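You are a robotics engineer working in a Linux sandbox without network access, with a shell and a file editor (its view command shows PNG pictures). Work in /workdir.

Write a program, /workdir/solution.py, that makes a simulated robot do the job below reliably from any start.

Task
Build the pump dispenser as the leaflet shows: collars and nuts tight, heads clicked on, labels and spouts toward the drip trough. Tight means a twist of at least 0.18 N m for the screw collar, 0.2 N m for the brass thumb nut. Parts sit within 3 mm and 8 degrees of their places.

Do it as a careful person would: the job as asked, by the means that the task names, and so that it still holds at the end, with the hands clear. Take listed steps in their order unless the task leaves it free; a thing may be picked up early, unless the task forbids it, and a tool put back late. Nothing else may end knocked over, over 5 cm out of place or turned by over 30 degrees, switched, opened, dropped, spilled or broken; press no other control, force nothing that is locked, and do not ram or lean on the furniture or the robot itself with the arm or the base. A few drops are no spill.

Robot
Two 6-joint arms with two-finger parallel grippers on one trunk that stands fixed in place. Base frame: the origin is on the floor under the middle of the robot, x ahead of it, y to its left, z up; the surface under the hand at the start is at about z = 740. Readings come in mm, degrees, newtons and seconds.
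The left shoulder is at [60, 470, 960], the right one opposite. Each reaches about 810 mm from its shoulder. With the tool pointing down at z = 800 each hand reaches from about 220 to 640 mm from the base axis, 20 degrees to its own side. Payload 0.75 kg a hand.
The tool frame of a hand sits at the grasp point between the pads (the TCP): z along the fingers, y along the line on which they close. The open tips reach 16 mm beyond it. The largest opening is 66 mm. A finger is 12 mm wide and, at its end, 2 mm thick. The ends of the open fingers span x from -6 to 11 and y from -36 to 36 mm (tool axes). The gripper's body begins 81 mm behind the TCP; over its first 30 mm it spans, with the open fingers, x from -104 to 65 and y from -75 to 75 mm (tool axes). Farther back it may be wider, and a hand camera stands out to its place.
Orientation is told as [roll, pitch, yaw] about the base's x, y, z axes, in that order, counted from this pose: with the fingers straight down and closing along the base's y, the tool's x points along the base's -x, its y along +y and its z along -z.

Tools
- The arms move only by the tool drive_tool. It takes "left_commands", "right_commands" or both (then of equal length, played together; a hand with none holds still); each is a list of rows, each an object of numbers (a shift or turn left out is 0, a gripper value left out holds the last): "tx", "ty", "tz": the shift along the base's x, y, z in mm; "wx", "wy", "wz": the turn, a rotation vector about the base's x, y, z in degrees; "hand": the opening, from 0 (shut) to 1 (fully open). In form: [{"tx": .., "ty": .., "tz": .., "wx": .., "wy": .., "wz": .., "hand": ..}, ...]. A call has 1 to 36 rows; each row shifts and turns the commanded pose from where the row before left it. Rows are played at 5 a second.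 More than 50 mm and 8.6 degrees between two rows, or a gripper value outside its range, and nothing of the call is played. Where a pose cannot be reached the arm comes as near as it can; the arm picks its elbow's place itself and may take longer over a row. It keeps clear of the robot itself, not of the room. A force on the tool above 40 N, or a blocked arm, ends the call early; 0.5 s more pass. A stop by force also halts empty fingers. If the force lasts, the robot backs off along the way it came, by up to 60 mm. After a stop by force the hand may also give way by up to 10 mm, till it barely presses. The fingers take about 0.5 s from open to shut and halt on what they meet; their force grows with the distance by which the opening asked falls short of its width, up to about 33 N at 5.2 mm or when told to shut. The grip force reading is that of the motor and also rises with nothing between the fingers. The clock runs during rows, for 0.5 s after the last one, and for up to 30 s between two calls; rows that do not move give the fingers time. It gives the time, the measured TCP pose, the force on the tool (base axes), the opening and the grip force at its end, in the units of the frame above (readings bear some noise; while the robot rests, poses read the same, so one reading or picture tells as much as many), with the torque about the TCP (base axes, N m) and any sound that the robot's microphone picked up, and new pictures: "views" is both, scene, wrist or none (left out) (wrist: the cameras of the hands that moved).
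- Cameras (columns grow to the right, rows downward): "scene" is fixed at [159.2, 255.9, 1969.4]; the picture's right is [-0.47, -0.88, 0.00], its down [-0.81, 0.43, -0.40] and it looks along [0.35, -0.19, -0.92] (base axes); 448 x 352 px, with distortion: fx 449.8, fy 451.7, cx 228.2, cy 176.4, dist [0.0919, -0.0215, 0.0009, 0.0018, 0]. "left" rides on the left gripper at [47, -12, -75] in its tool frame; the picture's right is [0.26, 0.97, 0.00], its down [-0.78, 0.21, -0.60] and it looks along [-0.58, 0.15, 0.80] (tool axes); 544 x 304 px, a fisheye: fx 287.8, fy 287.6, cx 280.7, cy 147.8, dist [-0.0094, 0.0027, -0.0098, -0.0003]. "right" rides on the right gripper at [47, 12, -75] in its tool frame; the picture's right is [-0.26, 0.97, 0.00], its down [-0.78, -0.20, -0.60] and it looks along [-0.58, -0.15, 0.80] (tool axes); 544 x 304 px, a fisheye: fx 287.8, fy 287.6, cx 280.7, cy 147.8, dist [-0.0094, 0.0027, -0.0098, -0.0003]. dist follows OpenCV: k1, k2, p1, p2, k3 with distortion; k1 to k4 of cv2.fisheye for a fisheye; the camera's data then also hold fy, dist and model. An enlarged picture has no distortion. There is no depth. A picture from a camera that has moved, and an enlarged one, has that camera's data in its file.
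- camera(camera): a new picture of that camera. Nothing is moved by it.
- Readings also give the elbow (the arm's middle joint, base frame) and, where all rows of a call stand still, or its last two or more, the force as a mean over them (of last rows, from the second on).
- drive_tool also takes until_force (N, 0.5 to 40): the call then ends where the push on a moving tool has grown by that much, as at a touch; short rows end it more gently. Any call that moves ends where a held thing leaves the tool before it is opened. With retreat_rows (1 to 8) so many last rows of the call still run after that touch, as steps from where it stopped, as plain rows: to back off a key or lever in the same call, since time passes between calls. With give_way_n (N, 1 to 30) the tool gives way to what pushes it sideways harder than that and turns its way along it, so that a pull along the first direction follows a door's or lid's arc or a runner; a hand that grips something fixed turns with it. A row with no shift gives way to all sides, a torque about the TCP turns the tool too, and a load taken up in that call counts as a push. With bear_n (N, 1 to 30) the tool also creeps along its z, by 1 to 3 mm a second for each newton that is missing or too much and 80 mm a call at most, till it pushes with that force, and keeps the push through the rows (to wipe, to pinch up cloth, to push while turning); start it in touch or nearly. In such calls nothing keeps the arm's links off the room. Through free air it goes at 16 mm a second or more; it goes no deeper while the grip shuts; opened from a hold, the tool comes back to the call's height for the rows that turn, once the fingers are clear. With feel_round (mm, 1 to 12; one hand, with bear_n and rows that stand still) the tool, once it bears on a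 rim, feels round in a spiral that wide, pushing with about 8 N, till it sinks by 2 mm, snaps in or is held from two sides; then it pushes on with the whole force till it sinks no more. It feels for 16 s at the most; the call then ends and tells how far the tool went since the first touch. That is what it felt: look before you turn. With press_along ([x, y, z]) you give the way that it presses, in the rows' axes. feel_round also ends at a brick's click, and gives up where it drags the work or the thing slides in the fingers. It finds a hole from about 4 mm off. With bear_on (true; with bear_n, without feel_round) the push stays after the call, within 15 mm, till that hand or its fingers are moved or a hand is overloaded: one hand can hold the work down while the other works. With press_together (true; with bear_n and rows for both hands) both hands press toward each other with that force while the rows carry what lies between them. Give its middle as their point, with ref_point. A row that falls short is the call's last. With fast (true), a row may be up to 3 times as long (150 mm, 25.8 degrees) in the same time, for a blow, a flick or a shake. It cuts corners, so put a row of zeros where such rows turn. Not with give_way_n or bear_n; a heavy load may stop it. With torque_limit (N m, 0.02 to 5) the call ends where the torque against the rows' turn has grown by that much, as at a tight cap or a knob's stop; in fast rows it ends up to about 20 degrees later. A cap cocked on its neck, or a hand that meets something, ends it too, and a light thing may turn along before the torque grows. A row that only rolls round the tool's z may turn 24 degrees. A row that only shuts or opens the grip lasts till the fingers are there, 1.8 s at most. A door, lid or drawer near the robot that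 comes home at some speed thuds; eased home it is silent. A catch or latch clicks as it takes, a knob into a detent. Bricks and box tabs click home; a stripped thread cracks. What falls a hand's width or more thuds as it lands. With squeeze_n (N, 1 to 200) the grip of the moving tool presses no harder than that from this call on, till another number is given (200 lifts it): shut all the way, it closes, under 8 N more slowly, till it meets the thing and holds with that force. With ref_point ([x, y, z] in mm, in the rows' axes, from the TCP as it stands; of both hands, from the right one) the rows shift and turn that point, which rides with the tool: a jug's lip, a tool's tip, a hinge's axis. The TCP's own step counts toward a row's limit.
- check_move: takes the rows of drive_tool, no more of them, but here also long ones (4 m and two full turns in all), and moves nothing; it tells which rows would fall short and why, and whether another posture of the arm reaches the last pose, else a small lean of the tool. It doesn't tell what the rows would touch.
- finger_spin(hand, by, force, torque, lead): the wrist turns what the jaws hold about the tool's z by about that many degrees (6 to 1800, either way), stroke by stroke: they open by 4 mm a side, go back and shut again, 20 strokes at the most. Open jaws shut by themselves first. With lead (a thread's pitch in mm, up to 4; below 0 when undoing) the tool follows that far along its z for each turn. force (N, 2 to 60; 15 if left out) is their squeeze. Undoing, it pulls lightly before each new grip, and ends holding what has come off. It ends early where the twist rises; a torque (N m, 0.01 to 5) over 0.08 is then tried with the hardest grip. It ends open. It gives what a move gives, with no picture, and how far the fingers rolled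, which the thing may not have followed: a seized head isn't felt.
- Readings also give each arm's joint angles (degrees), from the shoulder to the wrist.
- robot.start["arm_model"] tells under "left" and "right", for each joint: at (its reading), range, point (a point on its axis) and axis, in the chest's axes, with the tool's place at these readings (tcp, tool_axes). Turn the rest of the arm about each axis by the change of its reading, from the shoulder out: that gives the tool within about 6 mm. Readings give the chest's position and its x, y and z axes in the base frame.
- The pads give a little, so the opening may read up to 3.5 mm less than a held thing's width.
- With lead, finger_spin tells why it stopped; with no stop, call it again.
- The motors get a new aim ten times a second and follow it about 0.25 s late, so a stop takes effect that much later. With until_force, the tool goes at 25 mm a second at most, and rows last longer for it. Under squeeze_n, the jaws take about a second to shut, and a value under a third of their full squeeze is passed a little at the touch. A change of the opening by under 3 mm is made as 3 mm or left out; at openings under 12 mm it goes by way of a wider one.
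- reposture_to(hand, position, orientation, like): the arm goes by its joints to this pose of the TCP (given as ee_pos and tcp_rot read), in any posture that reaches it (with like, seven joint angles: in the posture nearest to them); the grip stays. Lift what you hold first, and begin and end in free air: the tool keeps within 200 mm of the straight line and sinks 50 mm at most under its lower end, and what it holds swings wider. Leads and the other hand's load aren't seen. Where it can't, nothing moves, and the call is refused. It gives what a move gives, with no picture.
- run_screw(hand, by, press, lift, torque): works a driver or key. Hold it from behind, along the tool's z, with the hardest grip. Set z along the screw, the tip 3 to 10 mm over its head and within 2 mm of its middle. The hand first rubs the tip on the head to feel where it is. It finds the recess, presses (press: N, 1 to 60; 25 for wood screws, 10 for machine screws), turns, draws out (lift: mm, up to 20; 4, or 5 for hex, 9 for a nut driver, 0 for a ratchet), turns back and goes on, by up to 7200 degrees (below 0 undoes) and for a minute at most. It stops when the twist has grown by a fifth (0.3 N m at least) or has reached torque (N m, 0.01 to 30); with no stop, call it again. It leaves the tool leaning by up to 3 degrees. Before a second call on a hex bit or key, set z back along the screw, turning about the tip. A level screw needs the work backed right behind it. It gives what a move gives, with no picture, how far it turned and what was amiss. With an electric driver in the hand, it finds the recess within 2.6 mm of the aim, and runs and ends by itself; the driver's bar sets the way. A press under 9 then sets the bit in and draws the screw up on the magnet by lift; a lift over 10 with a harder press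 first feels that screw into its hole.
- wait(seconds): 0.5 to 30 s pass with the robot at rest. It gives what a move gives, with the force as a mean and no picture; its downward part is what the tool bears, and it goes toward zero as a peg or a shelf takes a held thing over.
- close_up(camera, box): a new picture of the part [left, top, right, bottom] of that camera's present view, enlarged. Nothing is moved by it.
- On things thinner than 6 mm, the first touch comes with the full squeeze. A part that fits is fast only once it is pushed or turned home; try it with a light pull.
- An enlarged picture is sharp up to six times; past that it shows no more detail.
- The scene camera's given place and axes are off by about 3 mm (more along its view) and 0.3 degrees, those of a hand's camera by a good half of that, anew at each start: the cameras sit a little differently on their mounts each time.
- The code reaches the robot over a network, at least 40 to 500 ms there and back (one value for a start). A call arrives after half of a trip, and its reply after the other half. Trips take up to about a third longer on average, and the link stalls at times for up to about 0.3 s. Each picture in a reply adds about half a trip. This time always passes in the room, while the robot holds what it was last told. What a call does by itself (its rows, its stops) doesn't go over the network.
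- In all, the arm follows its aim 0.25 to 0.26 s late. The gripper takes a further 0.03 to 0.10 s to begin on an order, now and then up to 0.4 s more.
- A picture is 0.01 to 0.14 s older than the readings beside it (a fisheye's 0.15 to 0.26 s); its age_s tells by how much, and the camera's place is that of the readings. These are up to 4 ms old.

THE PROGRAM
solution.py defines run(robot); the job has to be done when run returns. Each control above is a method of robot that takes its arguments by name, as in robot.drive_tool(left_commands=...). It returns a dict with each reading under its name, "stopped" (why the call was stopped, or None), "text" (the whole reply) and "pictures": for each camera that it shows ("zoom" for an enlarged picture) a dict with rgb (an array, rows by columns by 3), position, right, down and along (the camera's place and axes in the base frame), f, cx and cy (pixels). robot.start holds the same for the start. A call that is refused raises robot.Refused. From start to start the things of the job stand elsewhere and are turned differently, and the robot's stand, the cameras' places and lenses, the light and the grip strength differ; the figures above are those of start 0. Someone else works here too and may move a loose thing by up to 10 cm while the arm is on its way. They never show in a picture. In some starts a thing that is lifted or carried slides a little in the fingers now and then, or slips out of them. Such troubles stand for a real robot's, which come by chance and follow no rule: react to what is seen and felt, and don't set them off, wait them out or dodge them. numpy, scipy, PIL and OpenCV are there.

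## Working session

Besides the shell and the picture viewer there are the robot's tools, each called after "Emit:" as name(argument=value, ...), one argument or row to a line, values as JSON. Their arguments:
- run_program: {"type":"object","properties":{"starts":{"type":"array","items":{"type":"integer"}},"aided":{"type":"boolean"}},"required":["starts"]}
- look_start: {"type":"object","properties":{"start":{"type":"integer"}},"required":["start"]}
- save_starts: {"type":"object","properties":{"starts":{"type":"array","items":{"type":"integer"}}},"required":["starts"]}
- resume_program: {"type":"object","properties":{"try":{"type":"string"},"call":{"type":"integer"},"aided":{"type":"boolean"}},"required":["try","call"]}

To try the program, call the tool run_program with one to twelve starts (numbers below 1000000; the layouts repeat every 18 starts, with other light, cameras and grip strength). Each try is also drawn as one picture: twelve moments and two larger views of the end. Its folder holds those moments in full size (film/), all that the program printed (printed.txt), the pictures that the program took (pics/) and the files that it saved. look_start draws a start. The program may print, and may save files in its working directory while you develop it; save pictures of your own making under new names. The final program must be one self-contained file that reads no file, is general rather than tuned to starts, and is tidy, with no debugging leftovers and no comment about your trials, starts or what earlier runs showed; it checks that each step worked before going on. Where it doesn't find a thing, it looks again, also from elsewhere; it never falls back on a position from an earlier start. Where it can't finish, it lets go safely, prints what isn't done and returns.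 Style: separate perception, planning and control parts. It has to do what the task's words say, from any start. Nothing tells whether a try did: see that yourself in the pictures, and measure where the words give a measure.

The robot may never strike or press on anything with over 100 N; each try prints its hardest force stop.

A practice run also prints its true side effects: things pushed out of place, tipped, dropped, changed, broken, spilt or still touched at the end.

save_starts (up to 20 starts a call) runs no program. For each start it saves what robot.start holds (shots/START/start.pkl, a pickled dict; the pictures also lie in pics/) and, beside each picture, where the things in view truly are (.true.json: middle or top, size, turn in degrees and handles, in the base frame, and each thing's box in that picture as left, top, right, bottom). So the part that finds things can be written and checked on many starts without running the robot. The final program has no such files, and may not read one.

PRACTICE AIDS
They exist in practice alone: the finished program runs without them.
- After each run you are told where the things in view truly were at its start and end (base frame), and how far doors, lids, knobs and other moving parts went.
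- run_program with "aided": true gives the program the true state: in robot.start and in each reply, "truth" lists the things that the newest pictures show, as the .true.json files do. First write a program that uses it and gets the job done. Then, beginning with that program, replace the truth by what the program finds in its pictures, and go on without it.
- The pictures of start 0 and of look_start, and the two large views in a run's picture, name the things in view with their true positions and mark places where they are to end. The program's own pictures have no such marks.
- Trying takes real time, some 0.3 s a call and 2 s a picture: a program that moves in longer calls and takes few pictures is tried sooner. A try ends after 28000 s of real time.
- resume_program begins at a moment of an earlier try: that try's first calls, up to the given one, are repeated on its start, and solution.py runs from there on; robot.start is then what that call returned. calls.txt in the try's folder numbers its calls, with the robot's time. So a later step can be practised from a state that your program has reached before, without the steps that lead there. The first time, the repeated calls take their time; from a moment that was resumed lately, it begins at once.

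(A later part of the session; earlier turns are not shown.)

```bash
cd /workdir && wc -l src/*.py && cat dev/fake.py
```

```text
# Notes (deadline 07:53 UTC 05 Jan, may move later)
Leaflet: 1 stand, 2 trough into seat in front of pockets, 3 flasks (orange left(+y), white mid, green right; labels to trough), 4 tubes, 5 collars, 6 bar, 7 two nuts, 8 heads (spouts to trough).
truth lists omit the second nut. dev/tab.py prints layouts. dev/montage.py out cols scale files.
Arm: upper 306, forearm 300, wrist->TCP 200. Stand is beyond straight-down reach of both arms.
   271 src/a_geometry.py
   291 src/b_parts.py
   256 src/c_view.py
   207 src/d_world.py
   233 src/e_eyes.py
   448 src/f_plan.py
   188 src/g_arm.py
   231 src/h_robot.py
   100 src/i_fasten.py
   189 src/j_job.py
  2414 total
# kinematic stand-in for the robot: tests planning and paths with perfect knowledge
exec(open('/workdir/dev/lib.py').read())
import traceback
class Fake:
    class Refused(Exception): pass
    def __init__(s,n):
        s.start=pickle.load(open(f'/workdir/shots/{n%18}/start.pkl','rb')); s.t=0; s.calls=0
        s.q={h:np.delete(s.start[h+'_joint angles'],2) for h in SIDES}; s.cmd={h:tool_pose(h,s.q[h]) for h in SIDES}; s.w={h:66. for h in SIDES}; s.g=Give(); s.notes=[]
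    def reply(s):
        r=dict(stopped=None,text='',time=s.t); s.calls+=1
        for h in SIDES:
            P=tool_pose(h,s.q[h]); r[h+'_ee_pos']=P[:3,3]; r[h+'_tcp_rot']=Rotation.from_matrix(P[:3,:3]@TOOL_DOWN).as_euler('xyz',degrees=True); r[h+'_width']=s.w[h]; r[h+'_torque']=r[h+'_ft_force']=np.zeros(3); r[h+'_joint angles']=np.insert(s.q[h],2,0)
        return r
    def step(s,h):
        a=joints_for(h,s.cmd[h])
        if a[2]<13 or a[1]>70 or abs(a[5])>175 or a[4]<8 or a[4]>126: s.notes.append(f'LIMIT {a.round()}')
        a=a+s.g.expected(gravity_load(h,s.q[h]),np.zeros(6)); s.q[h]=np.clip(s.q[h],a-s.g.terms[:,2],a+s.g.terms[:,2])
    def drive_tool(s,**k):
        for h in SIDES:
            rows=k.get(h+'_commands')
            if not rows: continue
            s.t+=len(rows)*.2+.7; w=s.job.world; hand=w.hands[h]; worst=(99,)
            skins=[(t,t.skin) for t in w.all() if t is not hand.held]
            for r in rows:
                tw=np.array([r.get(x,0) for x in Arm.ROW_KEYS]); assert np.linalg.norm(tw[:3])<50 and np.linalg.norm(tw[3:])<(25.8 if k.get('fast') else 8.6)
                s.cmd[h]=twist_about(s.cmd[h][:3,3],tw)@s.cmd[h]; s.step(h); P=tool_pose(h,s.q[h])
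                if 'hand' in r:
                    near=[t for t in w.all() if t.handle and np.linalg.norm(t.grip_point-apply(P,PAD))<8]
                    s.w[h]=max(r['hand']*66,near[0].handle.width-1 if near else 0)
                for t,sk in skins:
                    if np.linalg.norm(t.position-P[:3,3])<450 and np.linalg.norm(t.grip_point-apply(P,PAD))>25 and not(t.kind is STAND and s.w[h]<1):
                        worst=min(worst,(round(clearance(P,s.w[h],sk),1),t.kind.name))
            if worst[0]<4: s.notes.append(f'{worst[1]} {worst[0]}')
        return s.reply()
    def reposture_to(s,hand,position,orientation,like):
        s.cmd[hand]=pose_of(position,Rotation.from_euler('xyz',orientation,degrees=True).as_matrix()@TOOL_DOWN); s.step(hand); s.t+=1.2; return s.reply()
    def camera(s,camera): return s.start
class Stub:
    def confirms(s,t): return True
    def calibrate(s): pass
    def printed(s,f,face): return abs(wrap(yaw_of(f.pose)+face))<45
    def track(s,*a,**k): return s
Arm.sight=lambda s:Stub()
def trace(cls,name,f):
    old=getattr(cls,name)
    def new(s,*a,**k):
        print(' ',f(s,*a),end='')
        try: return old(s,*a,**k)
        finally:
            if s.robot.notes: print(' !',list(dict.fromkeys(s.robot.notes))[:3],end=''); s.robot.notes.clear()
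    setattr(cls,name,new)
trace(Robot,'pick',lambda s,c:f'{c.hand.side[0].upper()}:{c.thing.kind.name.split()[0 if c.thing.kind in FLASKS else -1][:4]}({c.cost:.1f} t{180-tilt_of(c.grip):.0f})')
trace(Robot,'set_down',lambda s,a,p:'>')
trace(Robot,'drag',lambda s,st,d:f'DRAG {d.hand.side} c{d.cost:.1f} y{d.hook[1,3]:.0f} t{180-tilt_of(d.hook):.0f} {d.shift[:2].round()}')
trace(Robot,'insert',lambda s,*a:'')
trace(Robot,'peer_at',lambda s,*a:'o')
Screwing.run=lambda s:(s.turn(0),setattr(s.thing,'local',shifted(s.thing.local,-s.place.miss(s.thing)[2]*UP)),s.wind_back(),s.turn(320),True)[-1]
def snaps_on(arm):
    h=min(arm.world.all(HEAD),key=lambda t:np.linalg.norm(t.position-arm.hand.position)); h.local=shifted(h.local,-2.5*UP); return True
def main(n):
    found=pickle.load(open(f'/workdir/keep/s{18+n%18}/found.pkl','rb'))
    if n%18==13: found+=[('screw collar',upright(333,-133)),('screw collar',upright(340,-281)),('thumb nut',upright(400,-380))]
    def find(sight,t,area=None):
        i=[a for a,_ in found].index(t.kind.name); r.job.world.put(t,None,found.pop(i)[1],np.ones(6)*.1); return True
    Sight.find=find; Robot.locate=lambda s,things,area=None:all([find(None,t) for t in things])
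    r=Fake(n); r.job=j=Job(r); t0=time.time(); print('==',n,end='')
    for h in j.world.hands.values(): j.world.covariance[h.joint_block,h.joint_block]*=1e-6
    try:
        for i,st in enumerate(j.steps()):
            st()
            if i==0: im=topview(j.world,col=(200,200,200))
    except Setback as e: print(' SETBACK',e)
    cv2.imwrite(f'/tmp/top{n}.png',topview(j.world,im)); globals()['J']=j
    print(f'\n   sim {r.t:.0f}s calls {r.calls} cpu {time.time()-t0:.0f}s')
if __name__=='__main__':
    for n in map(int,sys.argv[1:]): main(n)
```

```bash
cd /workdir && cat src/a_geometry.py src/b_parts.py
```

```text
"""Builds the pump dispenser with two soft arms.

The left arm pulls the stand into its own reach and assembles the parts in the leaflet's order;
the right arm passes it the parts that lie too far off. Every grasp and every fit is aimed by
matching edge models of the parts to the hand camera's picture.

Units are millimetres, degrees and newtons; a pose is a 4 x 4 matrix.
"""
import contextlib
import copy
import functools
import itertools
from dataclasses import dataclass, replace

import cv2
import numpy as np
from scipy.spatial.transform import Rotation

# ======================================================================================
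# Geometry
# ======================================================================================

TABLE_Z = 740.0
TABLE_AREA = np.array([(225.0, -570.0), (830.0, 630.0)])      # where things are laid out
TABLE_TOP = np.array([(200.0, -750.0), (900.0, 750.0)])       # where they may roll
UP = np.array([0.0, 0.0, 1.0])


def unit(v):
    v = np.asarray(v, float)
    return v / np.maximum(np.linalg.norm(v, axis=-1, keepdims=True), 1e-9)


def wrap(angle, period=360.0):
    return (angle + period / 2) % period - period / 2


def turn(vector):
    """The rotation matrix of a rotation vector."""
    return cv2.Rodrigues(np.radians(np.asarray(vector, float)))[0]


def turn_vector(rotation):
    return Rotation.from_matrix(rotation).as_rotvec(degrees=True)


def pose_of(position=(0, 0, 0), rotation=None):
    pose = np.eye(4)
    pose[:3, 3] = position
    if rotation is not None:
        pose[:3, :3] = rotation
    return pose


def upright(x, y, z=TABLE_Z, yaw=0.0):
    return pose_of((x, y, z), turn((0, 0, yaw)))


def inverse(pose):
    return pose_of(-pose[:3, :3].T @ pose[:3, 3], pose[:3, :3].T)


def apply(pose, points):
    return np.asarray(points, float) @ pose[:3, :3].T + pose[:3, 3]


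def shifted(pose, shift):
    return pose_of(pose[:3, 3] + shift, pose[:3, :3])


def spun(pose, angle):
    return pose @ pose_of(rotation=turn(angle * UP))


def yaw_of(pose):
    return np.degrees(np.arctan2(pose[1, 0], pose[0, 0]))


def tilt_of(pose):
    return np.degrees(np.arccos(np.clip(pose[2, 2], -1, 1)))


def heading(vector):
    return np.degrees(np.arctan2(vector[1], vector[0]))


def twist_about(pivot, twist):
    """The motion that shifts a pivot by twist[:3] and turns about it by twist[3:]."""
    rotation = turn(twist[3:])
    return pose_of(pivot + twist[:3] - rotation @ pivot, rotation)


def twist_between(start, end, pivot=None):
    """The twist about a pivot (the start's origin, unless given) that leads from start to end."""
    pivot = start[:3, 3] if pivot is None else pivot
    motion = end @ inverse(start)
    return np.r_[apply(motion, pivot) - pivot, turn_vector(motion[:3, :3])]


def lever(pose, pivot):
    """The matrix that turns a twist in a pose's own axes into a twist about the pivot."""
    rotation = pose[:3, :3]
    swing = np.radians(np.cross(rotation.T, pivot - pose[:3, 3]).T)
    return np.block([[rotation, swing], [np.zeros((3, 3)), rotation]])


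def blend(start, end, share):
    return twist_about(start[:3, 3], share * twist_between(start, end)) @ start


def table_grid(step, area=TABLE_AREA):
    x, y = np.meshgrid(*(np.arange(low, high + 1, step) for low, high in np.transpose(area)))
    return np.c_[x.ravel(), y.ravel(), np.full(x.size, TABLE_Z)]


def around(point, radius):
    return np.clip(point[:2], *TABLE_TOP) + np.array([(-radius,), (radius,)])


def corners_of(box):
    return np.array(list(itertools.product(*np.transpose(box))), float)


def hoops(start, end, radius, count):
    """Rings of points along a rod."""
    angles = np.linspace(0, 2 * np.pi, 10, endpoint=False)
    ring = radius * np.c_[np.cos(angles), np.sin(angles)] @ np.linalg.svd((end - start)[None])[2][1:]
    return [centre + ring for centre in np.linspace(start, end, count)]


class Shape:
    """The edges that a thing shows in a picture, and the boxes and rods that it fills."""

    SPACING = 2.5

    def __init__(self, dark=False):
        self.dark = dark
        self.points = np.zeros((0, 3))
        self.tangents = np.zeros((0, 3))
        self.radii = np.zeros(0)
        self.boxes = []
        self.rods = []

    def _add(self, points, tangents, radius):
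        self.points = np.vstack([self.points, points])
        self.tangents = np.vstack([self.tangents, np.broadcast_to(tangents, points.shape)])
        self.radii = np.r_[self.radii, np.full(len(points), radius)]

    def line(self, start, end, radius=0.0):
        """A straight edge; with a radius, the two outlines of a rod about that line."""
        start, end = np.array(start, float), np.array(end, float)
        count = max(3, round(np.linalg.norm(end - start) / self.SPACING))
        points = start + (np.arange(count)[:, None] + 0.5) / count * (end - start)
        for side in (radius, -radius) if radius else (0.0,):
            self._add(points, unit(end - start), side)

    def loop(self, corners, radius=0.0):
        for start, end in zip(corners, corners[1:] + corners[:1]):
            self.line(start, end, radius)

    def frame(self, x, y, z, half_x, half_y, radius=0.0):
        signs = ((1, 1), (1, -1), (-1, -1), (-1, 1))
        self.loop([(x + i * half_x, y + j * half_y, z) for i, j in signs], radius)

    def ring(self, x, y, z, radius):
        angles = np.linspace(0, 2 * np.pi, max(12, round(radius * 4)), endpoint=False)
        cos, sin, zero = np.cos(angles), np.sin(angles), 0 * angles
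        self._add(np.c_[x + radius * cos, y + radius * sin, z + zero], np.c_[-sin, cos, zero], 0.0)

    def fill(self, x, y, low, high, half_x, half_y):
        self.boxes.append([(x - half_x, y - half_y, low), (x + half_x, y + half_y, high)])

    def box(self, x, y, low, high, half_x, half_y, solid=True):
        for z in (low, high):
            self.frame(x, y, z, half_x, half_y)
        for i, j in itertools.product((-half_x, half_x), (-half_y, half_y)):
            self.line((x + i, y + j, low), (x + i, y + j, high))
        if solid:
            self.fill(x, y, low, high, half_x, half_y)

    def rod(self, start, end, radius):
        self.line(start, end, radius)
        self.rods.append((np.array(start, float), np.array(end, float), radius))

    def cylinder(self, x, y, low, high, radius):
        self.rod((x, y, low), (x, y, high), radius)
        self.ring(x, y, low, radius)
        self.ring(x, y, high, radius)

    def rounded_box(self, low, high, half_x, half_y, radius):
        a, b = half_x - radius, half_y - radius
        corners = [(a, b), (a, -b), (-a, -b), (-a, b)]
        for corner, following in zip(corners, corners[1:] + corners[:1]):
            self.rod((*corner, low + radius), (*corner, high - radius), radius)
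            for z in (low + radius, high - radius):
                self.rod((*corner, z), (*following, z), radius)
        self.fill(0, 0, low, high, a, b)
        self.fill(0, 0, low + radius, high - radius, half_x, b)
        self.fill(0, 0, low + radius, high - radius, a, half_y)

    def skin(self):
        """Points on the surface, a few millimetres apart."""
        clouds = [self.points[self.radii == 0]]
        for start, end, radius in self.rods:
            clouds += hoops(start, end, radius, 2 + int(np.linalg.norm(end - start) / 8))
        for low, high in np.array(self.boxes):
            grid = np.array(list(itertools.product(*map(np.linspace, low, high, 2 + (high - low).astype(int) // 14))))
            clouds.append(grid[np.any((grid == low) | (grid == high), axis=1)])
        cloud = np.vstack(clouds)
        return cloud[np.unique(np.floor(cloud / 4), axis=0, return_index=True)[1]]

    def hulls(self):
        """Convex point sets that cover it."""
        return ([corners_of(box) for box in self.boxes]
                + [np.vstack(hoops(start, end, radius, 2)) for start, end, radius in self.rods])

    def middle(self):
        return (self.skin.min(0) + self.skin.max(0)) / 2

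    def radius(self):
        return np.linalg.norm(self.skin - self.middle, axis=1).max() + 1

    def core(self):
        """Some sixty points spread through the inside."""
        random = np.random.default_rng(0)
        clouds = [random.uniform(low, high, (1 + int(np.prod(np.subtract(high, low)) / 50), 3))
                  for low, high in self.boxes]
        for start, end, radius in self.rods:
            count = 1 + int(np.linalg.norm(end - start) * radius / 2)
            across = np.linalg.svd((end - start)[None])[2][1:]
            clouds.append(np.linspace(start, end, count) + random.uniform(-0.7, 0.7, (count, 2)) @ across * radius)
        return random.permutation(np.vstack(clouds))[:60]

    def edges(self, eye):
        """Edge points as seen from the eye, and the direction across each edge."""
        sight = eye - self.points
        sight -= self.tangents * np.sum(sight * self.tangents, axis=1, keepdims=True)
        across = unit(np.cross(self.tangents, sight))
        radii = self.radii[:, None]
        lean = np.minimum(np.abs(radii) / (np.linalg.norm(sight, axis=1, keepdims=True) + 1e-6), 1)
        points = self.points + radii * np.sqrt(1 - lean ** 2) * across
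        return points + np.abs(radii) * lean * unit(sight), across

    def depth(self, eye, rays, shrink=0.15):
        """How far each ray from the eye runs until it meets the shape (inf if it misses)."""
        nearest = np.full(len(rays), np.inf)
        slopes = 1 / np.where(np.abs(rays) < 1e-9, 1e-9, rays).T
        for low, high in self.boxes:
            a = (np.add(low, shrink) - eye)[:, None] * slopes
            b = (np.subtract(high, shrink) - eye)[:, None] * slopes
            enter, leave = np.minimum(a, b).max(0), np.maximum(a, b).min(0)
            nearest = np.where((enter < leave) & (leave > 0), np.minimum(nearest, enter), nearest)
        for start, end, radius in self.rods:
            length = np.linalg.norm(end - start)
            axis, offset = (end - start) / length, eye - start
            rise, height = rays @ axis + 1e-9, offset @ axis
            a, b = 1 - rise ** 2 + 1e-8, rays @ offset - rise * height
            gap = b * b - a * (offset @ offset - height ** 2 - (radius - shrink) ** 2)
            root = np.sqrt(np.maximum(gap, 0))
            foot, top = -height / rise, (length - height) / rise
            enter = np.maximum((-b - root) / a, np.minimum(foot, top))
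            leave = np.minimum((-b + root) / a, np.maximum(foot, top))
            nearest = np.where((enter < leave) & (leave > 0), np.minimum(nearest, enter), nearest)
        return nearest


# ======================================================================================
# The parts. Each frame lies under the part's middle, with -x toward label, spout or trough.
# ======================================================================================

PLATE = (57.0, 128.0, 10.0)         # half depth, half width, thickness
ROW_X, SEAT_X = 23.0, -32.0         # the row of pockets and posts; the trough's seat
POCKET_YS, POST_YS = (66.0, 0.0, -66.0), (112.0, -112.0)
POCKET_TOP, POST_TOP, STUD_TOP = 42.0, 122.0, 144.0
NECK_TOP, STEM_TOP, TUBE_LENGTH = 106.0, 39.0, 95.0
LABEL = np.array([-22.3, 0.0, 68.0])        # the middle of the print on a flask
SLEEVE_YS, SLEEVE_TOP = (60.0, 0.0, -60.0), 109.0
CRADLE_TOP, BAR_THICKNESS = 18.0, 8.0


def stand_shape():
    shape = Shape()
    shape.box(0, 0, 0, PLATE[2], *PLATE[:2])
    for y in POCKET_YS:
        shape.box(ROW_X, y, PLATE[2], POCKET_TOP, 26, 26, solid=False)
        shape.frame(ROW_X, y, POCKET_TOP, 23.1, 23.1)
        for wall in (-24.5, 24.5):
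            shape.fill(ROW_X + wall, y, PLATE[2], POCKET_TOP, 1.5, 26)
            shape.fill(ROW_X, y + wall, PLATE[2], POCKET_TOP, 26, 1.5)
        shape.loop([(ROW_X - 26.2, y + dy, z) for dy, z in ((-22, 28.7), (22, 28.7), (22, 41), (-22, 41))])
    for y in POST_YS:
        shape.cylinder(ROW_X, y, PLATE[2], POST_TOP, 6.5)
        shape.rod((ROW_X, y, POST_TOP), (ROW_X, y, STUD_TOP), 2.8)
        for dx, dy in ((17.8, 96.5), (20.2, 98.9)):
            rail = [(SEAT_X + x, np.sign(y) * end, 13) for x, end in ((-dx, 36), (-dx, dy), (dx, dy), (dx, 36))]
            for start, end in zip(rail, rail[1:]):
                shape.line(start, end)
    return shape


def trough_shape():
    shape = Shape(dark=True)
    shape.box(0, 0, 2, 17.5, 16.4, 90.2)
    shape.box(0, 0, 2, 17.5, 11.6, 95)
    for x, y in itertools.product((-11.6, 11.6), (-90.2, 90.2)):
        shape.cylinder(x, y, 2, 17.5, 4.8)
    return shape


def flask_shape():
    shape = Shape()
    shape.rounded_box(0, 92, 22, 22, 5)
    shape.cylinder(0, 0, 92, NECK_TOP, 11.8)
    shape.ring(0, 0, NECK_TOP, 9)
    shape.loop([(-22.1, y, z) for y, z in ((-16.7, 42), (16.7, 42), (16.7, 82.5), (-16.7, 82.5))])
    return shape


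def tube_shape():
    """The frame lies under the flange."""
    shape = Shape()
    for low, high, radius in ((0, 2, 12), (2, 16.5, 6.4), (19, STEM_TOP, 3.9)):
        shape.cylinder(0, 0, low, high, radius)
    shape.rod((0, 0, -28), (0, 0, -1), 7.5)
    shape.rod((0, 0, -TUBE_LENGTH), (0, 0, -36), 3)
    return shape


def collar_shape():
    shape = Shape(dark=True)
    shape.cylinder(0, 0, 0, 17, 16)
    return shape


def bar_shape():
    shape = Shape()
    shape.box(0, 0, 0, BAR_THICKNESS, 16, 125)
    for y in POCKET_YS + POST_YS:
        shape.ring(0, y, BAR_THICKNESS, 8.7 if y in POCKET_YS else 3.4)
    return shape


def nut_shape():
    shape = Shape()
    shape.cylinder(0, 0, 5, 14.4, 12.9)
    shape.cylinder(0, 0, 0, 5, 6.9)
    shape.ring(0, 0, 15, 3.3)
    return shape


def head_shape():
    shape = Shape(dark=True)
    shape.cylinder(0, 0, 0, 21.2, 11.4)
    shape.rod((-10.4, 0, 18.1), (-39.7, 0, 18.1), 3.8)
    shape.rod((-39.7, 0, 18.1), (-46.2, 0, 10.8), 3.8)
    return shape


def rack_shape():
    shape = Shape()
    shape.box(0, 0, 0, 7, 28, 85)
    for y in SLEEVE_YS:
        shape.cylinder(0, y, 7, SLEEVE_TOP, 13)
    return shape


def cradle_shape():
    shape = Shape()
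    shape.box(0, 0, 0, 4, 22, 72)
    for y in (-66, 66):
        shape.box(0, y, 4, CRADLE_TOP, 22, 6)
    return shape


def leaflet_shape():
    """A sheet that stands on its long edge."""
    shape = Shape()
    shape.loop([(0, 210, 0), (0, -210, 0), (0, -210, 299), (0, 210, 299)])
    shape.fill(0.5, 0, 0, 299, 0.5, 210)
    return shape


# Colours against the table's: bounds on log green, log red / green and log blue / green.
GREY = ((-0.55, -0.11, 0.08), (0.15, 0.0, 0.26))
SLATE = ((-1.1, -0.22, 0.1), (-0.2, -0.085, 0.4))
BLACK = ((-9.0, -0.16, 0.0), (-0.55, 0.06, 0.5))
WHITE = ((-0.12, -0.1, 0.045), (9.0, 0.03, 0.3))
ORANGE = ((-1.2, 0.26, -9.0), (0.2, 9.0, -0.1))
GREEN = ((-1.2, -9.0, -0.5), (0.2, -0.22, 0.2))
BRASS = ((-1.2, 0.05, -9.0), (0.4, 0.3, -0.35))
WOOD = ((-1.0, 0.08, -0.4), (0.0, 0.3, -0.05))


@dataclass(frozen=True)
class Handle:
    """Where the pads close on a part."""
    point: tuple
    width: float
    approach: float             # the opening on the way there

    @property
    def release(self):
        return self.width + 7


@dataclass(frozen=True, eq=False)
class Kind:
    name: str
    shape: Shape
    colour: tuple
    span: float = 360.0         # the range of turns about z that are told apart; 0 if round
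    handles: tuple = ()         # the usual one, then those for awkward cases
    rests: tuple = (np.eye(4),)     # its poses on a table at the origin: as laid out, then as fallen
    lift: float = 25.0          # how far it has to rise to come free
    thread: float = 0.0         # how far it sinks in a turn
    tight: float = 0.0          # N m
    flat: tuple = ()            # two radii between which its top is flat and its underside is not

    @property
    def score(self):
        """How well it has to match to count as found."""
        return 0.68 if self.shape.dark else 0.5


def lying(height, *turns):
    return pose_of(height * UP, functools.reduce(np.matmul, map(turn, turns)))


STANDING, SIDEWAYS, OVER = np.eye(4), (0, 90, 0), (0, 180, 0)
STAND = Kind("stand", stand_shape(), GREY)
TROUGH = Kind("drip trough", trough_shape(), BLACK, 180, (Handle((0, 0, 17), 33, 55),))
SHAMPOO = Kind("shampoo flask", flask_shape(), ORANGE, 360, (Handle((0, 0, 101), 24, 46),),
               (STANDING, lying(22, (0, -90, 0))))
CONDITIONER = replace(SHAMPOO, name="conditioner flask", colour=WHITE)
BODY_WASH = replace(SHAMPOO, name="body wash flask", colour=GREEN)
TUBE = Kind("dip tube", tube_shape(), WHITE, 0, (Handle((0, 0, 11), 13, 44),), (lying(12, (0, 84.6, 0)),),
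            lift=TUBE_LENGTH + 8)
COLLAR = Kind("screw collar", collar_shape(), BLACK, 0, (Handle((0, 0, 11), 32, 54),),
              (STANDING, lying(16, SIDEWAYS), lying(17, OVER)), thread=3, tight=0.18, flat=(9.5, 13.8))
BAR = Kind("locking bar", bar_shape(), GREY, 180,
           (Handle((0, 0, 5), 32, 54), Handle((-11.5, 0, 4), 12, 22), Handle((11.5, 0, 4), 12, 22)),
           (pose_of(CRADLE_TOP * UP), STANDING))
NUT = Kind("thumb nut", nut_shape(), BRASS, 0, (Handle((0, 0, 10), 25.5, 47),),
           (STANDING, lying(12.9, SIDEWAYS), lying(15, OVER)), thread=1, tight=0.2, flat=(5.5, 10.5))
HEAD = Kind("pump head", head_shape(), BLACK, 360, (Handle((0, 0, 11), 23, 45), Handle((0, 0, 5), 23, 36)),
            (STANDING, lying(11.4, SIDEWAYS), lying(22.5, OVER),
             lying(11.4, SIDEWAYS, (0, 0, 99.5)), lying(11.4, SIDEWAYS, (0, 0, -99.5))))
RACK = Kind("tube rack", rack_shape(), SLATE, 180)
CRADLE = Kind("bar rest", cradle_shape(), WOOD, 180)
LEAFLET = Kind("leaflet", leaflet_shape(), WHITE, 60, rests=(lying(0, (0, 30, 0)),))
FLASKS = (SHAMPOO, CONDITIONER, BODY_WASH)      # from left to right, as on the leaflet


# ======================================================================================
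# The robot
# ======================================================================================

SIDES = {"left": -1, "right": 1}
TOOL_DOWN = np.diag([-1.0, 1.0, -1.0])
UPPER_ARM, FOREARM, HAND_LENGTH = np.array([59.55, 0.0, 300.0]), 300.0, 200.0
FULL_OPENING, TIP_Z = 66.0, 16.0

# Convex hulls of a shut finger in the tool frame.
BLADE = np.array([(8.8, -0.2, 16), (8.8, 0.8, 16), (-1.2, -0.3, 16.1), (-29.5, 7.4, -68.5),
                  (24.9, 39.7, -68.5), (24.9, 9, -68.5), (-29.5, 39.7, -68.5)])
KNUCKLE = np.array([(17.7 + 10.5 * np.cos(a), y, -50.5 + 10.5 * np.sin(a))
                    for a in np.radians(range(-90, 91, 30)) for y in (6, 25)]
                   + [(x, y, -80) for x in (-20, 18) for y in (8, 34)])
# The gripper's rail, its two cameras and the wrist as boxes in the tool frame.
HAND_BOXES = np.array([[(-38, -75, -150), (38, 75, -68)], [(-104, -28, -150), (0, 28, -81)],
                       [(0, -32, -120), (66, 32, -66)], [(-40, -45, -245), (40, 45, -150)]])


def shoulder(side):
    return np.array([60.0, -470.0 * SIDES[side], 960.0])


def links(side, joints):
    """The pose of each link; the last one is the tool."""
    roll, pitch = SIDES[side] * UP, np.array([0.0, 1.0, 0.0])
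    offsets = (shoulder(side), 0 * UP, UPPER_ARM, FOREARM * UP, 0 * UP, HAND_LENGTH * UP)
    steps = [pose_of(offset, turn(angle * axis))
             for offset, axis, angle in zip(offsets, (roll, pitch, pitch, roll, pitch, roll), joints)]
    return list(itertools.accumulate(steps, np.matmul))


def tool_pose(side, joints):
    return links(side, joints)[-1]


def jacobian(side, joints, pivot=None):
    """The tool's twist about a pivot (the TCP, unless given) for each degree of each joint."""
    poses = links(side, joints)
    pivot = poses[-1][:3, 3] if pivot is None else pivot
    axes = np.array([pose[:3, 1] if i in (1, 2, 4) else SIDES[side] * pose[:3, 2] for i, pose in enumerate(poses)])
    return np.c_[np.radians(np.cross(axes, [pivot - pose[:3, 3] for pose in poses])), axes].T


def joints_for(side, pose):
    """The elbow-up, wrist-down posture for a tool pose; the arm is straight if that is too far."""
    wrist = pose[:3, 3] - HAND_LENGTH * pose[:3, 2] - shoulder(side)
    upper, bend = np.linalg.norm(UPPER_ARM), np.arctan2(UPPER_ARM[0], UPPER_ARM[2])
    elbow = np.arccos(np.clip((wrist @ wrist - upper ** 2 - FOREARM ** 2) / (2 * upper * FOREARM), -1, 1))
    swing = np.arctan2(wrist[1], wrist[0])
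    lift = (np.arctan2(np.hypot(wrist[0], wrist[1]), wrist[2])
            - np.arctan2(FOREARM * np.sin(elbow), upper + FOREARM * np.cos(elbow)))
    rest = (turn(np.degrees((0, 0, swing))) @ turn(np.degrees((0, lift + elbow, 0)))).T @ pose[:3, :3]
    sign = SIDES[side]
    return np.degrees([sign * swing, lift - bend, elbow + bend, sign * np.arctan2(rest[1, 2], rest[0, 2]),
                       np.arccos(np.clip(rest[2, 2], -1, 1)), sign * np.arctan2(rest[2, 1], -rest[2, 0])])


def gravity_load(side, joints):
    """The hand's lever on each joint, in metres: the joints sag in proportion to it."""
    weight_at = apply(tool_pose(side, joints), (0, 0, -HAND_LENGTH / 2))
    return -np.degrees(jacobian(side, joints, weight_at)[2]) / 1000


def finger_hulls(opening):
    return [(hull + (0, opening / 2, 0)) * (1, side, 1) for hull in (BLADE, KNUCKLE) for side in (-1, 1)]


def hand_hulls(opening):
    return [corners_of(box) for box in HAND_BOXES] + finger_hulls(opening)


def arm_hulls(side, joints, opening):
    """Convex point sets that cover the whole arm."""
    *poses, tool = links(side, joints)
    base, elbow, wrist = (pose[:3, 3] for pose in poses[1:4])
    ball = 58 * unit(np.delete(list(itertools.product((-1, 0, 1), repeat=3)), 13, axis=0))
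    spine = (base - 150 * UP, base, elbow, wrist)
    return ([np.r_[start + ball, end + ball] for start, end in zip(spine, spine[1:])]
            + [apply(tool, hull) for hull in hand_hulls(opening)])


def finger_shape(opening):
    """The edges of the fingers that stand out in their own hand's camera."""
    shape = Shape()
    for near, outer, far, far_base, outer_base, *_ in finger_hulls(opening)[:2]:
        shape.line(near, far)
        shape.line(far, far + 0.55 * (far_base - far))
        shape.line(outer, outer + 0.45 * (outer_base - outer))
    return shape


def hand_distance(points, opening):
    """How far the nearest of some points in the tool frame is from the hand."""
    x, y, z = points[:, 0], np.abs(points[:, 1]) - opening / 2, points[:, 2]
    back = TIP_Z - z
    gaps = [np.c_[np.maximum(0.98 * (x - 9 - 0.24 * back), 0.95 * (-x - 1.5 - 0.33 * back)),
                  np.maximum(-y, 0.91 * (y - 1.5 - 0.46 * back)), np.maximum(-back, back - 90)]]
    gaps += [np.maximum(low - points, points - high) for low, high in HAND_BOXES]
    gaps = np.vstack(gaps)
    return np.min(np.linalg.norm(np.maximum(gaps, 0), axis=1) + np.minimum(gaps.max(1), 0), initial=np.inf)
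```

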